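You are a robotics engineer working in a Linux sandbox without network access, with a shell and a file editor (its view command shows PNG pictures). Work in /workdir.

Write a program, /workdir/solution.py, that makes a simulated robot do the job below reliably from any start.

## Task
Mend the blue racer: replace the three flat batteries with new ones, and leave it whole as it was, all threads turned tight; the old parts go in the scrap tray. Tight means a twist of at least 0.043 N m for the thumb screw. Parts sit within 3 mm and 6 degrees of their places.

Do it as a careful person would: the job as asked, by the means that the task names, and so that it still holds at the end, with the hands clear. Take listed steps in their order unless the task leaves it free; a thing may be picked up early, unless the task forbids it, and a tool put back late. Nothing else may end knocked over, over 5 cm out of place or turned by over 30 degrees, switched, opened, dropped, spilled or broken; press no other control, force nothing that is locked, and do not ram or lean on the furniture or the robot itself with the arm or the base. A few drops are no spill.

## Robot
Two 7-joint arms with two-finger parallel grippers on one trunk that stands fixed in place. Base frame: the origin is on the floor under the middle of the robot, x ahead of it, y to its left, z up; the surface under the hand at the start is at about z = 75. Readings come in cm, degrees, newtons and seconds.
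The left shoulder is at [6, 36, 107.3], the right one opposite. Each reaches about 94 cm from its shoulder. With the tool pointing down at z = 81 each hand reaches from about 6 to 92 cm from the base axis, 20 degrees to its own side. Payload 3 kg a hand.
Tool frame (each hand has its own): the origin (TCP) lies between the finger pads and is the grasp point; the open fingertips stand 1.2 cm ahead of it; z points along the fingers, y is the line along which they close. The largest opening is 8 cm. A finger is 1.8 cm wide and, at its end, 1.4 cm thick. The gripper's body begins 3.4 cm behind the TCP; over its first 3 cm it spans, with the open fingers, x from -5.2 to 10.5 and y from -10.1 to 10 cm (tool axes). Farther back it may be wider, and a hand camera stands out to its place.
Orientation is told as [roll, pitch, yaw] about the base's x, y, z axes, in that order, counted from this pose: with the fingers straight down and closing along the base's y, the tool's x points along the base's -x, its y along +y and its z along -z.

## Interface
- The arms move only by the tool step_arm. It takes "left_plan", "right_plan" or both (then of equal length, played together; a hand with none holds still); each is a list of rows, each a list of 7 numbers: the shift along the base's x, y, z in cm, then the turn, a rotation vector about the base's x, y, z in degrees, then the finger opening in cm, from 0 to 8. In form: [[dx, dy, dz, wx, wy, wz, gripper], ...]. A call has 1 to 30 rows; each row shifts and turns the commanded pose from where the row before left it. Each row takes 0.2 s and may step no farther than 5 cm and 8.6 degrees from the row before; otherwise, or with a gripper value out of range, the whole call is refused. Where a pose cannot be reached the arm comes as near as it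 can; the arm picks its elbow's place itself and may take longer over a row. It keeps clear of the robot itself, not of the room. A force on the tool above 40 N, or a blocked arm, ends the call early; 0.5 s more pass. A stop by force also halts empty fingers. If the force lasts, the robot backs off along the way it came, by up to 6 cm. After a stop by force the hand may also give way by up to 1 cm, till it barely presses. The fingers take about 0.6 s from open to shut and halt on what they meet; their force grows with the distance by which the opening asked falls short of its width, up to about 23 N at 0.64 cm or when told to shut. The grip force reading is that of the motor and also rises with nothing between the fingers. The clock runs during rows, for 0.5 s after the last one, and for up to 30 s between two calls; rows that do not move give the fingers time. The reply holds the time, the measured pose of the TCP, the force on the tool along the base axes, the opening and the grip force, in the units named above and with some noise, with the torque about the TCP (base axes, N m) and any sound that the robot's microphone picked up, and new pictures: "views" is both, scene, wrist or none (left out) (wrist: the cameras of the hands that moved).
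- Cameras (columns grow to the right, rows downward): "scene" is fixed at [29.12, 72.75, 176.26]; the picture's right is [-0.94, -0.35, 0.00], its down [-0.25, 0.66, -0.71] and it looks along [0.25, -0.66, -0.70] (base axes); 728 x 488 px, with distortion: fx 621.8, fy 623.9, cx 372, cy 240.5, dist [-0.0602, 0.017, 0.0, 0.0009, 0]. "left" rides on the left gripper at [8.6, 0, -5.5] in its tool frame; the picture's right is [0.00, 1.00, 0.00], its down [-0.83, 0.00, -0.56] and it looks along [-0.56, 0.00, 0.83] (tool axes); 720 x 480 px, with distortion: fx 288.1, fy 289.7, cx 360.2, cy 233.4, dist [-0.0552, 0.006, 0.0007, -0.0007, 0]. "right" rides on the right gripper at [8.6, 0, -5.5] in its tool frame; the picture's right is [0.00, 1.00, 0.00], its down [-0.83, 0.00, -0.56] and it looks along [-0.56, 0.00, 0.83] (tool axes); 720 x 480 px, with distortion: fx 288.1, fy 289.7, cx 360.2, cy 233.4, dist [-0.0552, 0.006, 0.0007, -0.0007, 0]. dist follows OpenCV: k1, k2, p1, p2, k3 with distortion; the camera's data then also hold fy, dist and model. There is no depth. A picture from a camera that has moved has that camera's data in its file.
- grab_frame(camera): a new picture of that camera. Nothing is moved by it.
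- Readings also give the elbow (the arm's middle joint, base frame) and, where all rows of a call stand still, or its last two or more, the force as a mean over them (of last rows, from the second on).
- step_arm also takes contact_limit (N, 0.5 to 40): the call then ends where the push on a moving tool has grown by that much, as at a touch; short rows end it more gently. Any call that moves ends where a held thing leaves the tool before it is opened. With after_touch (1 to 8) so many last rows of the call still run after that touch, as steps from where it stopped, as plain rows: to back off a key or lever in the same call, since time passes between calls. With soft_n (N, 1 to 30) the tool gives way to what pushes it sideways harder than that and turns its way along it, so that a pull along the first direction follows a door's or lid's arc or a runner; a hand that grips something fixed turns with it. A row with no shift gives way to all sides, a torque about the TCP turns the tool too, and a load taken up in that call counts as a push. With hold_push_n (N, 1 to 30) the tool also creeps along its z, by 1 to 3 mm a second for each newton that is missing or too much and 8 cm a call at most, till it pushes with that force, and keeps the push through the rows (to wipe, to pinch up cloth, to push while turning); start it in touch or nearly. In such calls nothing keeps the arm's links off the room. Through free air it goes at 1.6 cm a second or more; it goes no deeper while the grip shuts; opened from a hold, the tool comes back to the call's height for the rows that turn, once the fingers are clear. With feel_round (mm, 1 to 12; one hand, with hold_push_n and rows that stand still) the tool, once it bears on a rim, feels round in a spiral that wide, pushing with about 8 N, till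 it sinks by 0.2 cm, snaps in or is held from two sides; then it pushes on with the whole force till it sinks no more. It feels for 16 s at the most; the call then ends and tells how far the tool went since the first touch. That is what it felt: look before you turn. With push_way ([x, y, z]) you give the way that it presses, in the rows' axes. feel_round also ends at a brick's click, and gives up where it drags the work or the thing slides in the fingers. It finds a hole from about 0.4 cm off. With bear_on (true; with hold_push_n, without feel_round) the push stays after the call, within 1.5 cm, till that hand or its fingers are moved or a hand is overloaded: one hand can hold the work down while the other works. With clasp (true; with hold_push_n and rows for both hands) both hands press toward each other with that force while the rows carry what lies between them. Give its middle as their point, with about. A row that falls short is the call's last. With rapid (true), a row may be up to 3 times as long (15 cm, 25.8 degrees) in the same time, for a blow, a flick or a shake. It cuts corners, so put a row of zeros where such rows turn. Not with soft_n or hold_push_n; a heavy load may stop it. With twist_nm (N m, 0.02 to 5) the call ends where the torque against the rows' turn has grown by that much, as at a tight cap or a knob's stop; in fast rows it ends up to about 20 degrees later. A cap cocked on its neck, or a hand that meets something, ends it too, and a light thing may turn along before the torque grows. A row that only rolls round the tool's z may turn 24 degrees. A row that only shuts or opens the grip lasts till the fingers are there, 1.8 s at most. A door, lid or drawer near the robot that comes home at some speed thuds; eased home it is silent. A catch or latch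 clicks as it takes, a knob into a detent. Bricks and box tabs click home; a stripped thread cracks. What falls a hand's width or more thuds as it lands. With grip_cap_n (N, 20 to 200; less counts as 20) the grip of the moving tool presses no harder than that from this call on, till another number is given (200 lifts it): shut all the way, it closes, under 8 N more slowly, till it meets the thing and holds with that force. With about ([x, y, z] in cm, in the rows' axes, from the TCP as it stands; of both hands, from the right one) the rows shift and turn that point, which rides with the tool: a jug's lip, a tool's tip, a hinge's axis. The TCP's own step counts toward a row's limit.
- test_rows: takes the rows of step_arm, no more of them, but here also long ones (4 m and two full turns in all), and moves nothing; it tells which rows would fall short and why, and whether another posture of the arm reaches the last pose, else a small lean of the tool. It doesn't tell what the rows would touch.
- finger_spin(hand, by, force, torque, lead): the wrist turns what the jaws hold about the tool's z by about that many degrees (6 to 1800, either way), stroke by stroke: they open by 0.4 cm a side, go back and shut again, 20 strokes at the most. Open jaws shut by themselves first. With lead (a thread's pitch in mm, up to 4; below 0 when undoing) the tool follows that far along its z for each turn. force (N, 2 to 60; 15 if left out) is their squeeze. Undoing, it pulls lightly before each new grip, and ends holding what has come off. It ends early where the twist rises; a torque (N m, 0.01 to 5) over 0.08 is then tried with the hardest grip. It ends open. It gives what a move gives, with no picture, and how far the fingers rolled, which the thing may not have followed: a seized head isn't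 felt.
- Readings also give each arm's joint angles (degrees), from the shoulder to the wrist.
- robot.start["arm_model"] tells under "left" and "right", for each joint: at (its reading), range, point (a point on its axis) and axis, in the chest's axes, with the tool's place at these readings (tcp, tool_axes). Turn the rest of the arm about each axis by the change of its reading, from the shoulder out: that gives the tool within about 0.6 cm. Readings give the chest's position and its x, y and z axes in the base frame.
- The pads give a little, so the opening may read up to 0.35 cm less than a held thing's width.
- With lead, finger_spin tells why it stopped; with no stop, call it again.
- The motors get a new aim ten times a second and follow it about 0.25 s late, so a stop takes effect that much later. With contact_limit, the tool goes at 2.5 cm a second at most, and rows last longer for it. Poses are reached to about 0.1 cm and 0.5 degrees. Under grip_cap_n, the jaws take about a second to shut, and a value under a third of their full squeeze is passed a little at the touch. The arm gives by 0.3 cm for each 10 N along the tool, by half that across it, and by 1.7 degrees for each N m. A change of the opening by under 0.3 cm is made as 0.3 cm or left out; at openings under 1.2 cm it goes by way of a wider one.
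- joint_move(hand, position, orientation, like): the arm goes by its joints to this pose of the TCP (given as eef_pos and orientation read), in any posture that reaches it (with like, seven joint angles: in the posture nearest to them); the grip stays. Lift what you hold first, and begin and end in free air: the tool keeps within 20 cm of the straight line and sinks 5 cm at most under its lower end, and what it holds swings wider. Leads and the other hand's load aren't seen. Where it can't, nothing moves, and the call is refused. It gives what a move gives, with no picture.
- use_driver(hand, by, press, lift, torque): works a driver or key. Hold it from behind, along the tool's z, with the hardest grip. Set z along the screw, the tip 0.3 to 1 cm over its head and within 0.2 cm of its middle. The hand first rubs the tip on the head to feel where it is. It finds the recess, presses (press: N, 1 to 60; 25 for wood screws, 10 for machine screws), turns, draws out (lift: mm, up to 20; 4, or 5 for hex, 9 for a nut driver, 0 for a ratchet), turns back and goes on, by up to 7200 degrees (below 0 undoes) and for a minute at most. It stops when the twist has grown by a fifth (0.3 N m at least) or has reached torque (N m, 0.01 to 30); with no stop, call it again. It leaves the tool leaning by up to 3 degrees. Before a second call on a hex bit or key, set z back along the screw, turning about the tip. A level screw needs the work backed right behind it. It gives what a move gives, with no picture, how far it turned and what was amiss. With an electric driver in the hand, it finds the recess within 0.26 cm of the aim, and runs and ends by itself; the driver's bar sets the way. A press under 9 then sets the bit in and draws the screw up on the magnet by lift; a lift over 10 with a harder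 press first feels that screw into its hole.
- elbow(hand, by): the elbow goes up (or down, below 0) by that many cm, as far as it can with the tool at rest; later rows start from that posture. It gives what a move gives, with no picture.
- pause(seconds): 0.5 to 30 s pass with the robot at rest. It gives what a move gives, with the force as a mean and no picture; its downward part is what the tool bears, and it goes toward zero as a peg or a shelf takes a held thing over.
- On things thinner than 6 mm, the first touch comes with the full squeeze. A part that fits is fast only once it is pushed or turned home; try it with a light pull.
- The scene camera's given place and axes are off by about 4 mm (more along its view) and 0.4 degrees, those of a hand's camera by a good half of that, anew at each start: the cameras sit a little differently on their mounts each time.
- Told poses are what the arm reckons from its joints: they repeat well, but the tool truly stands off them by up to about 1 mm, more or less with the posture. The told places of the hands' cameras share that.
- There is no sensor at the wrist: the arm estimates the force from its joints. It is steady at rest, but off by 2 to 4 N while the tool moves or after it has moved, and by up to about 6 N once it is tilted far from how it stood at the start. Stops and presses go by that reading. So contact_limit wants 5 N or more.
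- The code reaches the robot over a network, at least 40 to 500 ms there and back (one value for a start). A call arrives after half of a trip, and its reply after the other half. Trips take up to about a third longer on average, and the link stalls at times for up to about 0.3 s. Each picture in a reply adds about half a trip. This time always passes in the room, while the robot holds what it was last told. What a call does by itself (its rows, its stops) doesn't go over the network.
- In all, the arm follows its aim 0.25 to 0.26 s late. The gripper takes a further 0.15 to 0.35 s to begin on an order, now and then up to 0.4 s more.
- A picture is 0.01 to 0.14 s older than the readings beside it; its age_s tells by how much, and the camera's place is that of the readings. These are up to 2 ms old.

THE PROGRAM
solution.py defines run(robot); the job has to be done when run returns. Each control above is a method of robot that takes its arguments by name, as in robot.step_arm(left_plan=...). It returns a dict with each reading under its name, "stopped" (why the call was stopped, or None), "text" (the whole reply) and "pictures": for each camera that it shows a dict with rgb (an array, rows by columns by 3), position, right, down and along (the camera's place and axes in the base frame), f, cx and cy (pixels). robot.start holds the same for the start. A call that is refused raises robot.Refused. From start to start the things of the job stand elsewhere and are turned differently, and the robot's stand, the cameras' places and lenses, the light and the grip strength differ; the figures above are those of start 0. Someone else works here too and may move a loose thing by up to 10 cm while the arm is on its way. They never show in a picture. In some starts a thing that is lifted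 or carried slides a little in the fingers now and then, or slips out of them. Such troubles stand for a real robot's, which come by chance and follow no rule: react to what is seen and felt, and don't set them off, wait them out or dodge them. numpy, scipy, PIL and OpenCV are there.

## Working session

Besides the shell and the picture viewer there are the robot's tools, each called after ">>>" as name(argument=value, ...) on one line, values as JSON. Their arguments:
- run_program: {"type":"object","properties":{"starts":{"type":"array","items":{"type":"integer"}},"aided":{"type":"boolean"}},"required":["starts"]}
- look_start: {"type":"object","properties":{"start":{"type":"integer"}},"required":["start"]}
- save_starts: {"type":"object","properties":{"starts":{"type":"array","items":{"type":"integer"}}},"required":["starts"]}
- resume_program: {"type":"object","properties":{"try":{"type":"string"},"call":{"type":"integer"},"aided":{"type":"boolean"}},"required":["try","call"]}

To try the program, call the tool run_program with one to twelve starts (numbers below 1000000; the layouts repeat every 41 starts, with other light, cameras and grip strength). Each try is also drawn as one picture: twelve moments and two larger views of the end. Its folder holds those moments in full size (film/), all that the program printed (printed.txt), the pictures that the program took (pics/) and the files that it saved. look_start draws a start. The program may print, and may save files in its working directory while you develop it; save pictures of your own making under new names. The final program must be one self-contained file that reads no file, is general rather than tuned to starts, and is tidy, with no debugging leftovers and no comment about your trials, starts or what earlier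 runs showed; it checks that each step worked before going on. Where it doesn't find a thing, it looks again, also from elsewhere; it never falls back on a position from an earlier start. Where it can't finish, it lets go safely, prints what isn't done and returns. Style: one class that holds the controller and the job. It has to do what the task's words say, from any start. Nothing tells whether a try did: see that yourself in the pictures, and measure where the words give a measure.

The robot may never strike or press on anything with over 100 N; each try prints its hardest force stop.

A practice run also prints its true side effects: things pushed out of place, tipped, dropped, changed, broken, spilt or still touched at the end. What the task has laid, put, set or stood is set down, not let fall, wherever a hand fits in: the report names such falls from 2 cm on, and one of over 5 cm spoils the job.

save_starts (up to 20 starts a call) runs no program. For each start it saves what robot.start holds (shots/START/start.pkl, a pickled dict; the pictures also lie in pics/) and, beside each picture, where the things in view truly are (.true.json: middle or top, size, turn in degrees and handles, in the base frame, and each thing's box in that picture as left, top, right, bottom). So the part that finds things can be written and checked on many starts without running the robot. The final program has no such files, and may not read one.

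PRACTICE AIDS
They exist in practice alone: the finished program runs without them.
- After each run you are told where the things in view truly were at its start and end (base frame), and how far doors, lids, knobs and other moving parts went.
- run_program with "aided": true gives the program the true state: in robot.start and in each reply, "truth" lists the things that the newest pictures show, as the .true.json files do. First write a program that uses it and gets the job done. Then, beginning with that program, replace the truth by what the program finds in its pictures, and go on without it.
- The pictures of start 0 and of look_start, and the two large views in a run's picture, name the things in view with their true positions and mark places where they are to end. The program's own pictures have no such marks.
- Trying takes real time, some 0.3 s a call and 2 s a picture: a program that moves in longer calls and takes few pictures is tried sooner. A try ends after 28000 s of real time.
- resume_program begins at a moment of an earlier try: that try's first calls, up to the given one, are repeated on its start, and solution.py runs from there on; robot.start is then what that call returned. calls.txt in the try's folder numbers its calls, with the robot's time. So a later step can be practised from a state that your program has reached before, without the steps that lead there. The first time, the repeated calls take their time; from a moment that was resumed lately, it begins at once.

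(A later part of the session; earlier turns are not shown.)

```bash
cd /workdir && sed -n 1,520p p2.py
```

```text
# ----------------------------------------------------------------- the jig and the parts

UP = np.array([0.0, 0.0, 1.0])
TABLE_HEIGHT = 75.0

# Heights and places in the car's frame.
TABLE, BOARD, WHEEL_TOP = -8.1, -6.7, 1.2
LOW_SUPPORTS, HIGH_SUPPORTS = (TABLE, -7.4, BOARD, -6.1, -5.4), (-.8, 0, .6, 1.2)
THREAD, STAND = (-5.9, 0), (-10.5, 11.25)
STAND_TOP = -5.5
SLOTS, CONTACT_TOP = (0, -2.5, 2.5), .26
LEDGE, LANE = 4.1, 10.5
CLIPS = [pose((x, 8.92, -5.4), -90) for x in (-16.7, -20.5, -24.3)]
COVER_SEAT = pose((0, 0, .5))
SCREW_TIGHT, SCREW_LOOSE, SCREW_STOOD = .965, 1.385, -4.825

# The marks by which the car and its board are known.
BODY = (slab(12.5, 5.6, -3, 0, 2.5), -ORANGE)
MAT = (slab(5.85, 3.6, -6.55, -6.55, 0, (-20.75, 8.9)), -ORANGE)
SWITCH = (slab(.22, .3, 0, .33, 0, (9.92, 0)), RED)
SEATED_HEAD = (disc(.77, SCREW_TIGHT - .425, SCREW_TIGHT + .425, THREAD), WARM)
STAND_HOLE = (disc(.25, STAND_TOP, STAND_TOP, STAND), -LIGHT)
TAB_HOLE = (disc(.25, .3, .3, THREAD), -LIGHT)
THREAD_HOLE = (disc(.21, 0, 0, THREAD), -LIGHT)

# Blocks that a hand has to stay above: x, y, half sizes, top.
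LEAFLET = [(-22, -25, 22, 12.5 - 1.5 * k, top) for k, top in enumerate((-4, 0, 4, 20))]
JIG = [(0, 0, 99, 99, TABLE), (0, 2.8, 26.9, 12.4, BOARD), (0, 0, 12.5, 5.6, 0), *LEAFLET,
       (*STAND, 1.5, 1.5, STAND_TOP), (-20.5, 8.9, 5.3, 2.2, -5.4),
       (-6.8, 0, .9, 6.8, -3.6), (11.15, 0, .9, 6.8, -3.6),
       (-13.8, 0, 1.2, 2, -.9), (13.8, 0, 1.2, 2, -.9),
       *[(7.3 * i, 4.8 * j, 2.5, .95, WHEEL_TOP) for i in (1, -1) for j in (1, -1)],
       *[(2.9 * i, 6.2 * j, 1, .75, -.9) for i in (1, -1) for j in (1, -1)]]

# A grip holds a width, with the thing's middle so far up the pads (the bite) and aside on
# them, under a tilt of the hand up to a limit. The hand may be turned on the thing, set off
# along it, and skew to it, which the pads put right as they shut.
Grip = namedtuple("Grip", "width bite tilt cost turn along skew aside", defaults=(0, 0, 0, 0, 0))
FULL_GRIP, RIM_GRIP = Grip(4.95, .4, 40, 0, 90, .08), Grip(4.8, -.37, 16, 12, 90)
CELL_GRIPS = [FULL_GRIP, Grip(4.95, .05, 40, 6, 90, .08), RIM_GRIP,
              *[Grip(1.4, bite, 44, 14 - 20 * bite + 2 * abs(along) + .3 * abs(skew), 0, along, skew)
                for bite, along, skew in product((.5, .2), (0, 1.6, -1.6), (0, 25, -25))]]

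# A loose thing has its origin in its middle. Its looks are the models under which it may
# show, its lies the tilts at which it may come to rest, and its rests (x, y, yaw, tilt)
# free places on the board.
HEAD, SHANK = disc(.77, -.425, .425), disc(.17, -1.54, -.8)
SCREW = dict(
    name="the thumb screw", rolls=False, lies=(58, 90, 180), leans=(0,), wobble=(5, 8),
    cell=.13, turns=range(0, 360, 20),
    looks=[[(HEAD, WARM), (SHANK, -WARM)]],
    grips=[Grip(1.47, .5, 0, aside=.35), Grip(1.47, .15, 56, 8),
           *[Grip(1.47, bite, tilt, 20 - 20 * bite + .3 * abs(skew), skew=skew)
             for bite, tilt in ((.5, 0), (.15, 40)) for skew in range(-80, 91, 10) if skew]],
    rests=[(x, y, yaw, tilt) for x, y in ((1.5, 12.2), (7.5, 12.2), (-21.5, -3), (21.5, -3))
           for yaw, tilt in product(range(0, 360, 90), (58, 90, 112))])
LID, TAB = slab(4.95, 2.95, -.5, .58, .4), slab(.95, .8, -.5, -.2, .2, THREAD)
COVER = dict(
    name="the cover", rolls=False, lies=(0,), leans=(0, 15, -15), wobble=(5, 8),
    cell=.25, turns=range(0, 360, 8),
    looks=[[(LID, colour), (TAB, colour)] for colour in (-ORANGE, LIGHT)],
    grips=[Grip(5.85, .33, 40)],
    rests=[(-20.7, -3, 0, 0), (21.2, -3.4, 0, 0), (21.2, -3.4, 180, 0)])
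BARREL, PLUS_END = rod(.7, -2.38, 2.38), rod(.7, 1.18, 2.38)
CELL = dict(
    rolls=True, lies=(0,), leans=(0, 20, -20, 42, -42), wobble=(0, 8),
    cell=.15, turns=range(0, 180, 10), grips=CELL_GRIPS,
    rests=[(x, y, yaw, 0) for x, y in ((-21.5, -3), (21.5, -3), (5, 11.5))
           for yaw in range(0, 360, 45)])
FLAT_CELL = dict(CELL, name="a flat battery", band=LIGHT,
                 looks=[[(BARREL, colour)] for colour in (LIGHT, -ORANGE, -PINK)])
NEW_CELL = dict(CELL, name="a new battery", band=RED,
                looks=[[(BARREL, ORANGE), (PLUS_END, RED)]])
TRAY = dict(
    name="the scrap tray", rolls=False, lies=(0,), leans=(0,), wobble=(0, 0),
    cell=.3, turns=range(0, 180, 8),
    looks=[[(np.r_[slab(5.25, 4.25, 1.5, 1.5, .8), slab(5.1, 4.1, -1.5, -1.5, .8)], PINK)]])
TRAY_WALLS = [(0, 4.1, 5.1, .3, 1.5), (0, -4.1, 5.1, .3, 1.5),
              (5.1, 0, .3, 4.1, 1.5), (-5.1, 0, .3, 4.1, 1.5)]
TRAY_LANES = [pose((0, y, z), yaw) for y, z, yaw in chain(
    product((-2.6, -.87, .87, 2.6), (-.4, .2, .8), (0, 180)),
    product([0], (0, .6, 1.2), range(45, 360, 90)))]


def block_round(points):
    low, high = points.min(0), points.max(0)
    return *(low + high)[:2] / 2, *(high - low)[:2] / 2, high[2]


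def plus_mark(slot, side):
    return slab(.56, .56, -.8, -.8, 0, (slot, 1.04 * side)), RED


def upright(hole, height):
    return [pose((*hole, height), yaw) for yaw in range(0, 360, 15)]


def hull_of(thing):
    return np.concatenate([shape for shape, _ in thing.looks[0]])


def bulk_of(thing):
    """Points all over a thing."""
    return np.concatenate([hull_of(thing) * [scale, scale, 1] for scale in np.linspace(0, 1, 4)])


def screw_lie(views, point):
    """The frame of the screw whose head shows at a point. Upright, it hides its shank."""
    def likeness(head):
        shank = max(fit(views, [(SHANK, colour)], head.frame, [.08] * 3 + [0] * 3).match
                    for colour in (-WARM, LIGHT))
        return head.match + (.2 if head.frame[2, 2] > .9 else shank / 2)

    return max((fit(views, [(HEAD, WARM)], pose(point, yaw, tilt), [.3, .3, .3, 1, 2, 6])
                for yaw, tilt in [(0, 0), (0, 180), *product(range(0, 360, 15), (58, 90))]),
               key=likeness).frame


def height_at_rest(thing, tilt):
    return -place(pose(tilt=tilt), thing.looks[0][0][0])[:, 2].min()


# --------------------------------------------------------------------------- the robot

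SIDE = {"left": 1, "right": -1}
OTHER = {"left": "right", "right": "left"}
FINGERTIP = 1.2
SQUEEZE = 22
PALM = np.r_[grid((-1.7, 1.7), np.linspace(-10, 10, 15), [3.4]),
             grid((-3.2, 3.2), np.linspace(-10, 10, 15), [6]),
             grid((2.8, 4), (-1.6, 0, 1.6), [3.4]),
             grid([5.25], (-1.6, 0, 1.6), np.linspace(3.4, 16, 12)),
             grid([3.5], (-9, -6.5, -4, 4, 6.5, 9), (7.5, 9)),
             grid((-10.7, -8.8, -7), (-1.9, 0, 1.9), [4.4])]
FINGER = np.r_[grid((-.9, -.3, .3, .9), np.linspace(0, 1.45, 4), [-FINGERTIP]),
               grid((-.9, .9), (0, 1.5), (-.2, .8)), grid((-1, 1), (.5, 2.4), [2.1]),
               grid((-1.1, 1.1), (.9, 2.3, 3.3), [3.5])]
# Costs of a grip, and scores of a sighting.
EASY, HOPELESS = 25, 110
DOUBTFUL, SURE = .15, .55


def fingers(opening):
    finger = FINGER + [0, opening / 2, 0]
    return [finger, finger * [1, -1, 1]]


def wrist_roll(hand, stance):
    """About how far the last joint stands from the middle of its range."""
    bearing = np.degrees(np.arctan2(36 - SIDE[hand] * stance[1], stance[0] - 6))
    return bearing + SIDE[hand] * stance[3] + 45


def wound(hand, stance, roll=0):
    """The same stance, with the yaw that brings the last joint nearest to the roll."""
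    turns = np.round((roll - wrist_roll(hand, stance)) / 360)
    return stance + np.array([0, 0, 0, 360 * turns * SIDE[hand], 0])


def reach_left(hand, frame):
    """How much farther the arm could stretch at this frame of its hand."""
    wrist = frame[:3, 3] + 20.7 * frame[:3, 2] - [6, 36 * SIDE[hand], 107.3]
    along = wrist @ frame[:3, 2]
    return 71.9 - np.hypot(np.linalg.norm(wrist - along * frame[:3, 2]) - 8.8, along)


def raised(stance, height):
    return stance + np.array([0, 0, height, 0, 0])


def ranked(thing, goals, obstacles):
    """The goals with their costs for crowding and for height, the best first."""
    shape = bulk_of(thing)
    costs = np.array([60 * intrusion(obstacles, place(goal, shape), .2) + 8 * goal[2, 3]
                      for goal in goals])
    return [(costs[k] - costs.min(), goals[k]) for k in costs.argsort()]


def tilts(most):
    return [tilt for tilt in (0, 2, -2, *range(4, 60, 4), *range(-4, -60, -4)) if abs(tilt) <= most]


class BatteryChange:
    """The controller and the job. A step that goes wrong raises RuntimeError and is begun
    anew; what cannot be found or done at all raises LookupError."""

    def __init__(self, robot):
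        self.robot = robot
        self.reading = robot.start
        self.hand = None
        self.opening = {hand: 8.0 for hand in SIDE}
        self.mount = {hand: np.zeros(6) for hand in SIDE}
        self.offset = {hand: np.zeros(3) for hand in SIDE}
        self.first_views = []
        self.car = self.screw = self.cover = self.tray = self.held = None
        self.things, self.flat, self.new = [], [], []
        self.head_height, self.tight_height = SCREW_TIGHT + .425, None
        self.plus = {}
        self.misses = []

    # ------------------------------------------------------------------------- moving

    def tool(self, hand=None):
        hand = hand or self.hand
        frame = pose(self.reading[hand + "_eef_pos"] + self.offset[hand])
        turn = Rotation.from_euler("xyz", self.reading[hand + "_orientation"], degrees=True)
        frame[:3, :3] = turn.as_matrix()
        return frame

    def stance(self, hand=None):
        hand = hand or self.hand
        return wound(hand, stance_of(self.tool(hand)), self.reading[hand + "_joint angles"][6] + 45)

    def width(self):
        return self.reading[self.hand + "_width"]

    def move(self, change=(0, 0, 0, 0, 0), opening=None, step=3.0, hand=None, wait=1, **options):
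        """Sets the fingers, then changes the stance. Tells whether the move was stopped."""
        hand, change = hand or self.hand, np.array(change, float)
        change[3:] *= abs(change[3:]) > .45
        start, spin = self.stance(hand), not change[[0, 1, 2, 4]].any()
        count = int(np.ceil(max(np.linalg.norm(change[:3]) / step,
                                np.hypot(*change[3:]) / (24 if spin else 7.5)) - 1e-9))
        frames = [frame_of(start + change * (k + 1) / count) for k in range(count)]
        askew = abs(self.tool(hand)[2, 1]) > np.radians(.45) and not spin
        frames.insert(0, self.tool(hand) if askew else frame_of(start))
        rows = [[*(after[:3, 3].round(2) - before[:3, 3].round(2)),
                 *Rotation.from_matrix(after[:3, :3] @ before[:3, :3].T).as_rotvec(degrees=True)]
                for before, after in zip(frames, frames[1:])] + [[0] * 6] * wait
        if opening not in (None, self.opening[hand]):
            self.opening[hand] = opening
            rows.insert(0, [0] * 6)
        if self.opening[hand] == 0:
            options["grip_cap_n"] = SQUEEZE
        for batch in np.array_split(np.c_[rows, [self.opening[hand]] * len(rows)],
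                                    (len(rows) + 29) // 30):
            self.reading = self.robot.step_arm(**{hand + "_plan": batch.tolist()}, **options)
            if self.reading["stopped"]:
                break
        if self.held and (self.width() < self.held.width - .5
                          or "left the tool" in (self.reading["stopped"] or "")):
            lost, self.held = self.held, None
            lost.frame, lost.seen = self.tool() @ lost.grasp, False
            raise RuntimeError(f"{lost.name} left the fingers")
        return bool(self.reading["stopped"])

    def lift(self, height, step=2.0, **options):
        return self.move([0, 0, height, 0, 0], step=step, **options)

    def go(self, aim, hand=None, **options):
        """Goes straight to a stance, where nothing should be in the way."""
        if self.move(aim - self.stance(hand), hand=hand, **options):
            raise RuntimeError("the hand met something on its way")

    def settle(self, aim):
        for _ in range(4):
            error = aim - self.stance()
            if abs(error[:3]).max() < .035 and abs(error[3:]).max() < .6:
                return
            self.move(error * (1 if abs(error[:3]).max() > .15 else .75), contact_limit=8)
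        if (abs(aim - self.stance()) > [.3, .3, .3, 3, 3]).any():
            raise RuntimeError("the hand does not get to its place")

    def touch(self, depth, force=5, hand=None):
        """Goes down until the hand or what it holds bears on something."""
        return self.lift(-depth, step=.1, hand=hand, contact_limit=force)

    def travel(self, aim, opening=None):
        """Goes to above a stance, on a level that clears the car."""
        if self.held:
            return self.carry(aim)
        here, points = self.stance(), np.concatenate([PALM, *fingers(0)])
        level = self.car[2, 3] + 4.3 - min(place(pose(tilt=tilt), points)[:, 2].min()
                                           for tilt in np.linspace(here[4], aim[4], 5))
        if here[2] < level - .2:
            self.lift(level - here[2], 3)
        self.go(raised(aim, max(level - aim[2], 0)), opening=opening)

    def carry(self, aim):
        """Takes a load to above a stance, slowly and no higher than it has to. A battery
        crosses the car's side in the middle, away from the nooks of the jig."""
        thing, stops = self.held, [aim]
        inner, outer = sorted((self.stance(), aim), key=lambda end: distance(frame_of(end), self.car))
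        (x, y), (_, beyond) = (within(self.car, frame_of(end))[:2, 3] for end in (inner, outer))
        if thing.rolls and abs(x) < 5 and abs(y) < 5.6 < beyond:
            stops.insert(0, np.r_[place(self.car, (x, LANE, TABLE)), inner[3:]])
        points = np.concatenate([PALM, *fingers(thing.width), place(thing.grasp, bulk_of(thing))])
        obstacles = self.obstacles(thing)
        for stop in stops:
            path = np.linspace(self.stance(), stop, 40) * [1, 1, 0, 1, 1]
            level = max(stop[2], *(headroom(obstacles, place(frame_of(stance), points), .8) + .7
                                   for stance in path))
            if abs(level - self.stance()[2]) > .2:
                self.lift(level - self.stance()[2], 1.5)
            self.go(raised(stop, level - stop[2]), step=1.5)

    def descend(self, aim):
        self.go(aim, step=.5, contact_limit=9)

    def is_twisted(self, hand, limit):
        return abs(self.reading[hand + "_joint angles"][2]) > limit

    def park(self, hand):
        """Takes a hand up and aside, where its arm can return to a plain posture."""
        here = self.stance(hand)
        self.lift(max(TABLE_HEIGHT + 22 - here[2], 0), hand=hand)
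        self.move(np.array([48, 47 * SIDE[hand], TABLE_HEIGHT + 33, 0, 0]) - self.stance(hand),
                  step=4, hand=hand)
        if self.is_twisted(hand, 20):
            try:
                self.reading = self.robot.joint_move(
                    hand=hand, position=list(self.reading[hand + "_eef_pos"]),
                    orientation=[0, 0, 0], like=[-15, -20, 0, 130, 0, 70, -15])
            except self.robot.Refused as refusal:
                print(refusal)

    def use(self, hand):
        """Makes this the hand at work, with the other one out of its way."""
        if hand != self.hand:
            self.park(OTHER[hand])
            self.hand = hand
        if self.is_twisted(hand, 60):
            self.park(hand)

    # ------------------------------------------------------------------------- seeing

    def look(self, hand=None, picture=None):
        """A view from a hand's camera, without the parts that the hand itself covers."""
        hand = hand or self.hand
        picture = picture or self.robot.grab_frame(camera=hand)["pictures"][hand]
        log = cv2.GaussianBlur(np.log(picture["rgb"].astype(np.float32) + 8), (0, 0), .7)
        view = mounted(SimpleNamespace(
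            log=log, shades={}, clear=np.zeros(log.shape[:2], np.uint8),
            distortion=picture["dist"], told_at=picture["position"] + self.offset[hand],
            told_axes=np.array([picture["right"], picture["down"], picture["along"]]),
            focal=np.array([picture["f"], picture["fy"]]),
            centre=np.array([picture["cx"], picture["cy"]])), self.mount[hand])
        view.clear[6:-38, 6:-6] = 1
        for finger in fingers(self.reading[hand + "_width"]):
            pad = finger[finger[:, 2] < 1]
            hide(view, place(self.tool(hand), np.r_[pad, pad * [1, 1, 0] + .8 * UP]))
            hide(view, place(self.tool(hand), finger[finger[:, 2] > 0]))
        if self.held:
            self.see_grasp(view)
            hide(view, place(self.tool() @ self.held.grasp, hull_of(self.held)))
        return view

    def look_round(self, point, height, yaws, back=0):
        """Views from above a point, with the hand turned to each yaw toward its inside."""
        views = []
        for yaw in yaws:
            turned = pose(point, yaw * SIDE[self.hand])
            aim = wound(self.hand, stance_of(turned @ pose((-back, 0, height))))
            inward = np.array([6, 36 * SIDE[self.hand]]) - aim[:2]
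            aim[:2] += inward / np.linalg.norm(inward) * max(
                1 - reach_left(self.hand, frame_of(aim)), 0) * 1.1
            self.travel(aim)
            views.append(self.look())
        return views

    def see_grasp(self, view):
        """Follows how the held thing lies between the fingers: as they have shut on it,
        and then as it sinks under its weight."""
        thing, tool = self.held, self.tool()
        looks = thing.looks if thing.rolls else [thing.looks[0][:1]]
        slack = [.03, .02, .3, .3, 1, .3] if thing.lifted else [.15, .02, .07, .3, 1, .3]
        found = max((fit([view], parts, pose(-sunk * UP) @ tool @ thing.grasp, slack, 0,
                         pose(yaw=self.stance()[3])[:3, :3])
                     for parts, sunk in product(looks, (0, .2, .4) if thing.lifted else [0])),
                    key=lambda each: each.match)
        if found.match > .55:
            thing.grasp = within(tool, found.frame)
        thing.lifted = True

    def see_car(self, views, marks):
        """Brings the car's frame up to date from marks near the work."""
        found = fit(views, marks, self.car, [.3, .3, 0, 0, 0, 0], .4)
        if found.match < .45:
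            return False
        self.car = found.frame
        return True

    def beside_car(self, views, height):
        """The views, less what the car hides of things at a height."""
        if height > self.car[2, 3] - 3:
            return views
        return [without(view, place(self.car, BODY[0])) for view in views]

    def see(self, thing, views, span):
        """Looks for a thing near where it is thought to be."""
        turn = 0 if thing is self.screw else 4 * span
        rise = .3 if thing is self.tray else .03
        views = self.beside_car(views, thing.frame[2, 3])
        found = max((fit(views, parts if thing.rolls else parts[:1], thing.frame,
                         [.6, .6, rise, 0, 0, turn], span) for parts in thing.looks),
                    key=lambda each: each.match)
        if found.match < .5 or not self.has_room(thing, found.frame):
            return False
        thing.frame = found.frame
        return True

    def is_upright(self):
        return self.screw.frame[2, 2] > .9

    def has_room(self, thing, frame):
        """Tells whether a thing could lie there, beside the others and on the jig."""
        x, y, z = within(self.car, frame)[:3, 3]
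        floor = -1 if abs(x) < 11.5 and abs(y) < 5 and z > -4 else TABLE
        if abs(x) < 26.9 and abs(y - 2.8) < 12.4:
            floor = max(floor, BOARD)
        cells = [cell for cell in self.flat + self.new if cell.seen and cell is not thing]
        return z > floor + .2 and (thing in (self.cover, self.tray) or not any(
            (abs(within(cell.frame, frame)[:3, 3]) < [2.7, 1, 1]).all() for cell in cells))

    def sightings(self, thing, views, middle, half):
        """The frames at which the outline of a thing shows about the middle."""
        areas = [(middle, half, LOW_SUPPORTS)]
        if thing is self.tray:
            areas = [(middle, half, [TABLE]), (middle, half, [BOARD])]
        elif abs(middle - self.car[:3, 3])[:2].max() < half + 8:
            areas.append((self.car[:3, 3], 13, HIGH_SUPPORTS))
        for (middle, half, supports), parts, tilt in product(areas, thing.looks, thing.lies):
            heights = self.car[2, 3] + height_at_rest(thing, tilt) + np.array(supports)
            masked = self.beside_car(views, heights[0])
            frames = sweep(masked, parts[:1], tilt, middle, half, heights, thing.turns, thing.cell, 30)
            for frame in [frame for frame in frames if self.has_room(thing, frame)][:10]:
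                found = max((fit(masked, parts[:1], frame @ pose(tilt=lean),
                                 [.5, .5, .5, *thing.wobble, 8], 3 * thing.cell)
                             for lean in thing.leans), key=lambda each: each.support)
                if found.support > .3 and self.has_room(thing, found.frame):
                    yield masked, parts, found.frame

    def rate(self, thing, views, parts, frame):
        """How sure it is that the thing lies at a frame, and that this is no part of the
        place which has looked like it from the start."""
        def supports(some):
            return sorted(fit([view], parts[:1], frame, [.05] * 3 + [0] * 3).support
                          for view in some)

        score = np.mean(supports(views)[-3:])
        if thing.rolls:
            score += .4 * np.clip(band(views, frame, thing.band) / .4, -1, 1) - .3
        elif len(parts) > 1:
            score += .3 * fit(views, parts[1:], frame, [.1, .1, .1, 0, 0, 0]).match - .1
        homes = [other.home for other in self.things if other.name == thing.name]
        if thing is not self.tray and all(distance(home, frame) > 2 for home in homes):
            before = self.beside_car(self.first_views, frame[2, 3])
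            score -= max(np.mean(supports(before)[-2:]) - .2, 0)
        if score < .7:
            score -= .08 * sum(np.hypot(*(miss[:2] - frame[:2, 3])) < 3 for miss in self.misses)
        return score

    def recognise(self, thing, views, middle, half):
        """The likeliest frame of a thing anywhere about the middle, with its score."""
        best = SimpleNamespace(score=0, frame=None)
        for masked, parts, frame in self.sightings(thing, views, middle, half):
            for turned in (frame, frame @ pose(yaw=180)):
                score = self.rate(thing, masked, parts, turned)
                if score > best.score:
                    best = SimpleNamespace(score=score, frame=turned)
        if thing is self.screw and best.score:
            masked = self.beside_car(views, best.frame[2, 3])
            best.frame = screw_lie(masked, best.frame[:3, 3])
            best.score = self.rate(thing, masked, thing.looks[0], best.frame)
            if best.frame[2, 2] < -.9:
                gaps = self.car[2, 3] + np.array([TABLE, BOARD, STAND_TOP, 0]) + .425 - best.frame[2, 3]
                best.frame[2, 3] += min(gaps, key=abs) * (abs(gaps).min() < .55)
        return best

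    def look_over(self, thing, spot, half):
        """Looks for a thing from all sides of a spot, given in the car's frame."""
        point = place(self.car, [*np.clip(spot, (-45, -5), (45, 16)), 0])
        if not self.held:
            self.use("left" if point[1] > 0 else "right")
            self.move(opening=8)
        views = self.look_round(point, 10, (60, -20, -100, -180))
        return self.recognise(thing, views, place(self.car, [*spot, 0]), half)

    def search(self, thing):
        """Looks where the thing was last, and then all over the table."""
        last, best = within(self.car, thing.frame)[:2, 3], SimpleNamespace(score=0)
        spots = sorted(product((-44, -22, 0, 22, 44), (-5, 16)),
                       key=lambda spot: np.hypot(*(spot - last)))
        for spot in [last, *spots]:
            found = self.look_over(thing, spot, 19)
            if found.score > DOUBTFUL:
                there = within(self.car, found.frame)[:2, 3]
                if found.score < SURE or np.hypot(*(there - spot)) > 9:
                    found = self.look_over(thing, there, 7)
            best = max(best, found, key=lambda each: each.score)
            if best.score > SURE:
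                break
        if best.score < DOUBTFUL:
            raise LookupError(f"{thing.name} is nowhere to be seen")
        thing.settled = distance(best.frame, thing.frame) < .7
        thing.frame, thing.seen = best.frame, True

    def find_car(self, views):
        """Finds the car roughly: two looks from different places have to agree."""
        guess, height = None, TABLE_HEIGHT - TABLE
        for y in (0, 0, 20, -20, 0, 0):
            frame = sweep(views, [BODY, MAT], 0, (65, 0), 50, [height], range(0, 360, 3), .4, 1)[0]
            self.car = fit(views, [BODY, MAT], frame, [1, 1, .3, 0, 0, 2], 1).frame
            if guess is not None and distance(guess, self.car) < 3:
                return views
            point = (min(self.car[0, 3] - 6, 65), self.car[1, 3] - 4 + y, height)
            guess = self.car
            if not self.held:
                self.use("left" if point[1] > 0 else "right")
            views = self.look_round(point, 20, (35, -45), back=4)
        raise LookupError("the racer is nowhere to be seen")

    def calibrate(self):
        """Finds how the camera sits on the hand at work, from views of the hole in the
        stand, whose height is felt. Returns the views."""
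        self.move(opening=3)
        views = self.look_round(place(self.car, (-2, 5, 0)), 13, (40, -70), back=2)
        self.car = fit(views[:1], [SEATED_HEAD, SWITCH, STAND_HOLE], self.car,
                       [1, 1, 0, 0, 0, 2], 1.2).frame
        views += self.look_round(place(self.car, (-5, 3, 0)), 7, (-180, -90, 0))
```

```bash
cd /workdir && sed -n 520,900p p2.py
```

```text
        views += self.look_round(place(self.car, (-5, 3, 0)), 7, (-180, -90, 0))
        hole = place(self.car, (*STAND, STAND_TOP))
        for turn, yaw in enumerate((55, -30, -120, -200)):
            aim = wound(self.hand, np.r_[hole + 5.5 * UP, yaw * SIDE[self.hand], 0])
            if turn == 0:
                self.travel(aim)
            self.descend(aim)
            views.append(self.look())
        sightings = [(view, fit([view], [STAND_HOLE], self.car, [1, 1, 0, 0, 0, 0], .9))
                     for view in views]
        sightings = [(view, project(view, place(found.frame, (*STAND, STAND_TOP))))
                     for view, found in sightings if found.match > .6]
        if len(sightings) < 5:
            raise RuntimeError("the stand does not show")

        def adjust(hole, height_doubt):
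            def errors(x):
                gaps = [project(mounted(view, x[:6]), hole + x[6:]) - pixel
                        for view, pixel in sightings]
                return np.r_[np.ravel(gaps), x[:6] / .6, x[8] / height_doubt]
            solved = least_squares(errors, np.zeros(9), loss="cauchy", x_scale=.1)
            if np.median(abs(solved.fun[:-7])) > .8:
                raise RuntimeError("the views of the stand do not agree")
            return solved.x[:6], hole + solved.x[6:]

        aim = wound(self.hand, np.r_[hole + FINGERTIP * UP, 0, 0])
        if reach_left(self.hand, frame_of(aim)) > 1:
            aim[:3] = adjust(hole, 2)[1] + FINGERTIP * UP
            self.go(raised(aim, 4.2), opening=0)
            self.descend(raised(aim, 1.2))
            if not self.touch(2.2):
                raise RuntimeError("the stand is not felt")
            hole = np.r_[aim[:2], self.stance()[2] - FINGERTIP]
            self.lift(4)
        self.mount[self.hand], hole = adjust(hole, .01)
        views = [mounted(view, self.mount[self.hand]) for view in views]
        self.car[:3, 3] += hole - place(self.car, (*STAND, STAND_TOP))
        found = fit(views[:5], [SEATED_HEAD, SWITCH, STAND_HOLE], self.car, [.4, .4, 0, 0, 0, 2], .5)
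        if found.match < .45:
            raise RuntimeError("the racer is not where it seemed to be")
        self.car = found.frame
        return views[:3]

    # ----------------------------------------------------------------------- planning

    def obstacles(self, but):
        """The blocks of the jig and of all loose things but one, for intrusion()."""
        blocks = [(self.car, block) for block in JIG]
        for thing in self.things:
            if thing.seen and thing is not but:
                level = frame_of(stance_of(thing.frame) * [1, 1, 1, 1, 0])
                own = [block_round(place(within(level, thing.frame), shape))
                       for shape, _ in thing.looks[0]]
                blocks += [(level, block) for block in (TRAY_WALLS if thing is self.tray else own)]
        return (np.array([np.linalg.inv(frame @ pose((x, y, top)))[:3]
                          for frame, (x, y, _, _, top) in blocks]),
                np.array([block[2:4] for _, block in blocks])[..., None])

    def strain(self, hand, stance, opening, obstacles):
        """How awkward a stance is: by stretch, twist, lack of room and mishaps at it."""
        frame, roll = frame_of(stance), abs(wrist_roll(hand, stance))
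        reach = reach_left(hand, frame)
        points = place(frame, np.concatenate([PALM - .3 * UP, *fingers(opening)]))
        mishaps = sum(np.linalg.norm((stance - miss) / [1.5, 1.5, 4, 20, 15]) < 1
                      for miss in self.misses)
        return (.02 * max(15 - reach, 0) + 60 * max(.4 - reach, 0) + .004 * roll + 15 * mishaps
                + 3 * max(roll - 160, 0) + 80 * intrusion(obstacles, points, .15))

    def plan_place(self, hand, thing, grasp, width, goals, obstacles, limit=np.inf):
        """The easiest stance that brings a held thing to one of the ranked goals."""
        best = SimpleNamespace(cost=limit)
        for crowding, goal in goals:
            if crowding >= best.cost:
                break
            _, _, _, yaw, lean = stance_of(goal @ np.linalg.inv(grasp))
            for tilt in tilts(24) if thing.rolls and abs(grasp[1, 0]) > .9 else [lean]:
                cost = crowding + .1 * abs(tilt) + 10 * max(abs(tilt) - 58, 0)
                if cost < best.cost:
                    at = goal[:3, 3] - place(pose(yaw=yaw, tilt=tilt), grasp[:3, 3])
                    aim = wound(hand, np.r_[at, yaw, tilt])
                    cost += self.strain(hand, aim, width + .8, obstacles)
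                    if cost < best.cost:
                        best = SimpleNamespace(cost=cost, aim=aim, goal=goal)
        return best

    def grips_on(self, thing, frame):
        """All ways for either hand to take hold of a thing at a frame."""
        _, _, _, yaw, lean = stance_of(frame)
        on_end = thing is self.screw and abs(frame[2, 2]) > .8
        if on_end:
            lean = 0 if frame[2, 2] > 0 else 180
        for grip, yaw in product(thing.grips, range(0, 180, 15) if on_end else [yaw]):
            if on_end and grip.skew:
                continue
            point, yaw = place(frame, (grip.along, 0, 0)), yaw + grip.skew
            squared = pose(point, yaw, 0 if grip.turn else lean) @ pose((-grip.along, 0, 0))
            slope = 0 if on_end else abs(frame[2, 0 if grip.turn else 1])
            most = 0 if on_end and not lean else grip.tilt
            for half_turn, tilt in product((0, 180), tilts(most)):
                pad = np.array([grip.aside, 0, grip.bite + slope * grip.width / 2 - FINGERTIP])
                if thing is self.screw and tilt:
                    # A tilted finger holds it nearer to its low corner, to clear the ground.
                    room = (height_at_rest(thing, lean) - .26) / abs(np.sin(np.radians(tilt)))
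                    pad[0] = -np.sign(tilt) * np.clip(room - .9, -.7, 0)
                tool = pose(point, yaw + grip.turn + half_turn, tilt) @ pose(-pad)
                for hand in SIDE:
                    yield SimpleNamespace(
                        hand=hand, aim=wound(hand, stance_of(tool)), grip=grip, tool=tool,
                        frame=squared, opening=min(grip.width + 1.4 + .05 * abs(grip.skew), 7.6),
                        cost=grip.cost + .1 * abs(tilt) + 60 * slope + (hand != self.hand))

    def plan_grip(self, thing, frame, goals, extra=lambda plan: 0, limit=HOPELESS):
        """The easiest grip on a thing at a frame that also serves for one of the goals.
        Where there is none, its cost is the limit."""
        obstacles, best = self.obstacles(thing), SimpleNamespace(cost=limit)
        goals = ranked(thing, goals, obstacles)
        for plan in sorted(self.grips_on(thing, frame), key=lambda each: each.cost):
            if plan.cost >= best.cost:
                break
            plan.cost += self.strain(plan.hand, plan.aim, plan.opening, obstacles) + extra(plan)
            plan.grasp, spare = within(plan.tool, plan.frame), best.cost - plan.cost
            placing = self.plan_place(plan.hand, thing, plan.grasp, plan.grip.width, goals,
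                                      obstacles, spare)
            if placing.cost < spare:
                plan.cost, best = plan.cost + placing.cost, plan
        return best

    def plan_take(self, thing, goals, extra):
        """The grip to take a thing in, and the free places on one of which it has to be laid
        first if no easy grip serves for the goals."""
        plan = self.plan_grip(thing, thing.frame, goals,
                              lambda each: extra(each) + HOPELESS * (abs(each.grip.skew) > 45))
        if plan.cost < EASY:
            return plan, None
        rests = [rest for rest in self.rests(thing) if distance(rest, thing.frame) > 3]
        limit = min(plan.cost - 10, EASY + 5)
        handy = [rest for rest in rests if self.plan_grip(thing, rest, goals, limit=limit).cost < limit]
        for via in (handy, rests) if plan.cost >= HOPELESS else [handy]:
            detour = self.plan_grip(thing, thing.frame, via) if via else plan
            if detour.cost + 10 < plan.cost:
                return detour, via
        if plan.cost >= HOPELESS:
            raise LookupError(f"{thing.name} lies where no hand gets at it")
        return plan, None

    def way_out(self, thing):
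        """The level shift that frees a thing just taken from what hangs over it."""
        points = np.concatenate([place(thing.grasp, hull_of(thing)), PALM, *fingers(thing.width)])
        points, obstacles = place(self.tool(), points) + 1.6 * UP, self.obstacles(thing)
        return min([np.zeros(3), *ring(1, 2.5, 4.5)], key=lambda shift:
                   intrusion(obstacles, points + shift, .2) + .02 * np.linalg.norm(shift))

    def rests(self, thing):
        return [self.car @ pose((x, y, BOARD + height_at_rest(thing, tilt)), yaw, tilt)
                for x, y, yaw, tilt in thing.rests]

    def on_car(self, frames):
        return [self.car @ frame for frame in frames]

    # ----------------------------------------------------------------------- handling

    def reach_for(self, thing, plan):
        """Brings the open fingers round a thing, checking on the way that it is there."""
        self.use(plan.hand)
        self.travel(plan.aim, plan.opening)
        planned = thing.frame

        def aim():
            shift = stance_of(thing.frame) - stance_of(planned)
            shift[3] = (shift[3] + 180) % 360 - 180
            return plan.aim + shift * [1, 1, 1, 1, 0]

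        self.sight(thing, 1.5)
        self.descend(raised(aim(), 2.3))
        self.sight(thing, .7)
        self.settle(raised(aim(), 1.5))
        if self.lift(aim()[2] - self.stance()[2], step=.2, contact_limit=6):
            if self.stance()[2] > aim()[2] + .15 + max(plan.grip.bite, 0) / 2:
                thing.seen, thing.settled = thing.seat is not None, False
                raise RuntimeError(f"the fingers do not get round {thing.name}")
            self.lift(.1)
        else:
            self.settle(aim())

    def sight(self, thing, span):
        """Makes sure of a thing's place: by the car if it is seated there, else by itself.
        One that is hidden, or that a search has just found again in its place, need not show."""
        views = [self.look()]
        if thing.seat is None:
            line = outline(self.beside_car(views, thing.frame[2, 3])[0], thing.frame,
                           thing.looks[0][0][0], np.eye(3))
            hidden = line is None or len(line[0]) < RIM_POINTS / 3
            thing.seen = hidden or self.see(thing, views, span) or thing.settled
            if not thing.seen:
                raise RuntimeError(f"{thing.name} is not where it was")
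        elif thing is self.cover or not self.see(thing, views, .3):
            marks = [SWITCH, TAB_HOLE if thing is self.cover else THREAD_HOLE]
            found = fit(views, marks, self.car, [.3, .3, 0, 0, 0, 0], .6)
            if found.match > .5 and distance(found.frame, self.car) > .3:
                self.car = found.frame
            thing.frame = self.car @ thing.seat

    def close_on(self, thing, plan):
        thing.settled = thing.lifted = False
        self.move(opening=0, wait=3)
        if abs(self.width() - plan.grip.width) > .35 + abs(plan.grip.skew) / 150:
            thing.seen, thing.seat = False, None
            raise RuntimeError(f"the fingers have missed {thing.name}")
        # The pads square the thing up and centre it between them.
        thing.grasp = plan.grasp.copy()
        if not plan.grip.skew:
            thing.grasp[[0, 2], 3] = within(self.tool(), thing.frame)[[0, 2], 3]
        thing.width, thing.seat, self.held = self.width(), None, thing

    def in_bay(self, cell):
        frame = within(self.car, cell.frame)
        return (abs(frame[:3, 3] - [0, 0, -.1]) < [2.9, .5, .3]).all() and abs(frame[1, 0]) > .99

    def lift_out(self, cell, plan):
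        """In the bay only the rims of a battery's ends stand above the contacts. It is
        lifted by these on to the ledge beside the bay, and takes a full grip there."""
        floor = self.stance()
        self.touch(.8)
        floor[2] = min(self.stance()[2], self.car[2, 3] + FINGERTIP + .2)
        for height in (CONTACT_TOP, CONTACT_TOP + .1):
            self.move(opening=plan.opening)
            self.settle(raised(floor, height))
            self.move(opening=0, wait=3)
            if self.width() < 5.1:
                break
        self.close_on(cell, plan)
        obstacles = self.obstacles(cell)
        ledge = min((floor + np.r_[self.car[:3, :3] @ [x, LEDGE, .25], 0, 0] for x in (-1.25, 1.25)),
                    key=lambda stance: self.strain(self.hand, stance, 5.8, obstacles))
        self.lift(1.25, step=.2)
        self.go(raised(ledge, 1.3), step=.7)
        self.touch(1)
        self.held, cell.frame = None, self.tool() @ cell.grasp
        cell.frame[2, 3] = floor[2] - FINGERTIP + height_at_rest(cell, 0)
        self.move(opening=5.8)
        self.lift(ledge[2] - self.stance()[2], step=.3, contact_limit=6)
        self.close_on(cell, plan)

    def pick(self, thing, plan):
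        """Shuts the fingers on a thing, and lifts it clear."""
        if thing is self.cover and self.is_covered():
            return self.unlatch(plan)
        if plan.grip is RIM_GRIP and self.in_bay(thing):
            self.lift_out(thing, plan)
        else:
            self.close_on(thing, plan)
            self.look()
        shift = self.way_out(thing)
        if shift.any():
            self.lift(.4)
            self.move([*shift, 0, 0], step=.4, contact_limit=6)
        self.lift(.8 if thing.rolls else 1.6, step=.4)

    def take(self, thing, goals, extra=lambda plan: 0):
        """Picks a thing up in a grip that serves for one of the goals. If there is no such
        grip, the thing is first laid on a free place where there is one."""
        for _ in range(4):
            if not thing.seen:
                self.search(thing)
            plan, via = self.plan_take(thing, goals(), extra)
            self.misses.append(plan.aim)
            self.reach_for(thing, plan)
            self.pick(thing, plan)
            self.misses.pop()
            if via is None:
                return
            self.lay(via)
            thing.seen = False
        raise RuntimeError(f"{thing.name} gives no good grip")

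    def aim_for(self, goals):
        thing, obstacles = self.held, self.obstacles(self.held)
        return self.plan_place(self.hand, thing, thing.grasp, thing.width,
                               ranked(thing, goals, obstacles), obstacles)

    def lower(self, goal, depth, force=5):
        """Lowers the held thing on a goal from just above it, until it bears. Returns by
        how much it then stands too high."""
        aim = self.aim_for([goal]).aim
        self.settle(raised(aim, depth))
        self.touch(depth + .4, force)
        return self.stance()[2] - aim[2]

    def release(self, room=.8):
        thing, self.held = self.held, None
        thing.frame, thing.seen = self.tool() @ thing.grasp, True
        self.move(opening=min(thing.width + room, 8), wait=2)
        self.lift(3, step=1)

    def lay(self, goals, allowance=.5):
        """Lays the held thing down at the handiest of the goals."""
        lowest = min(goal[2, 3] for goal in goals)
        for _ in range(3):
            plan = self.aim_for(goals)
            self.travel(raised(plan.aim, 2))
            self.look()
            stopped = self.lift(plan.aim[2] + 2 - self.stance()[2], step=.5, contact_limit=9)
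            if not stopped and self.lower(plan.goal, 1.5) + plan.goal[2, 3] < lowest + allowance:
                return self.release(1.4 if self.held is self.cover else .8)
            goals = [goal for goal in goals if distance(goal, plan.goal) > 1.5] or goals
        raise RuntimeError(f"there is no room to lay {self.held.name} down")

    def insert(self, goals, marks, shifts, allowance, force=5):
        """Brings the held thing into a place on the car or its board that fits it closely.
        Where it stands too high, it is tried again after each of the shifts."""
        plan = self.aim_for(self.on_car(goals))
        goal = within(self.car, plan.goal)
        self.travel(raised(plan.aim, 2.6))
        if marks and not self.see_car([self.look()], marks):
            self.find_marks(marks)
            self.travel(raised(self.aim_for([self.car @ goal]).aim, 2.6))
        self.descend(raised(self.aim_for([self.car @ goal]).aim, 2.2))
        view = self.look()
        if marks:
            self.see_car([view], marks)
        for shift in [np.zeros(3), *shifts]:
            excess = self.lower(self.car @ pose(shift) @ goal, 1.3, force)
            if excess < allowance or "snap" in self.reading["text"]:
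                return
            self.lift(.8)
            self.look()
        raise RuntimeError(f"{self.held.name} does not go into its place")

    def find_marks(self, marks):
        """Looks for marks of the car from other sides, and then for the car as a whole."""
        for _ in range(2):
            middle = np.mean([shape.mean(0) for shape, _ in marks], 0) * [1, 1, 0]
            views = self.look_round(place(self.car, middle), 8, (0, -90, -180), back=3)
            if any([self.see_car([view], marks) for view in views]):
                return
            height = self.car[2, 3]
            views = self.find_car(views)
            self.car[2, 3] = height
            self.car = fit(views, [SWITCH, STAND_HOLE, *marks], self.car, [1, 1, 0, 0, 0, 2], 1.2).frame
        raise RuntimeError("the marks on the racer do not show")

    def clear_hand(self):
        """Lays down what the hand holds, and takes the hand up and out of harm's way."""
        thing = self.held
        if thing:
            try:
                self.lay(self.rests(thing))
            except RuntimeError as trouble:
                print(trouble)
            if self.held:
                self.lift(-15, step=.3, contact_limit=6)
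                self.release()
            thing.seen = False
        if self.hand:
            self.move(opening=max(self.opening[self.hand], self.width() + .8)
                      if self.width() < 7.2 else 8)
            self.lift(max(self.car[2, 3] + 6 - self.stance()[2], 0), step=1)

    def persist(self, step):
        self.misses = []
        for _ in range(7):
            try:
                return step()
            except RuntimeError as trouble:
                print(trouble)
                self.clear_hand()
        raise LookupError("a step keeps going wrong")

    # ---------------------------------------------------------------------- the steps

    def add(self, kind, seat, seated=False):
        thing = SimpleNamespace(**kind, frame=self.car @ seat, home=self.car @ seat,
                                seat=seat if seated else None, seen=True, settled=False,
                                lifted=False)
        self.things.append(thing)
        return thing

    def survey(self):
        """Finds the car, calibrates both hands on it, and takes stock of the board."""
        starts = {hand: self.look(hand, self.robot.start["pictures"][hand]) for hand in SIDE}
        self.find_car(list(starts.values()))
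```

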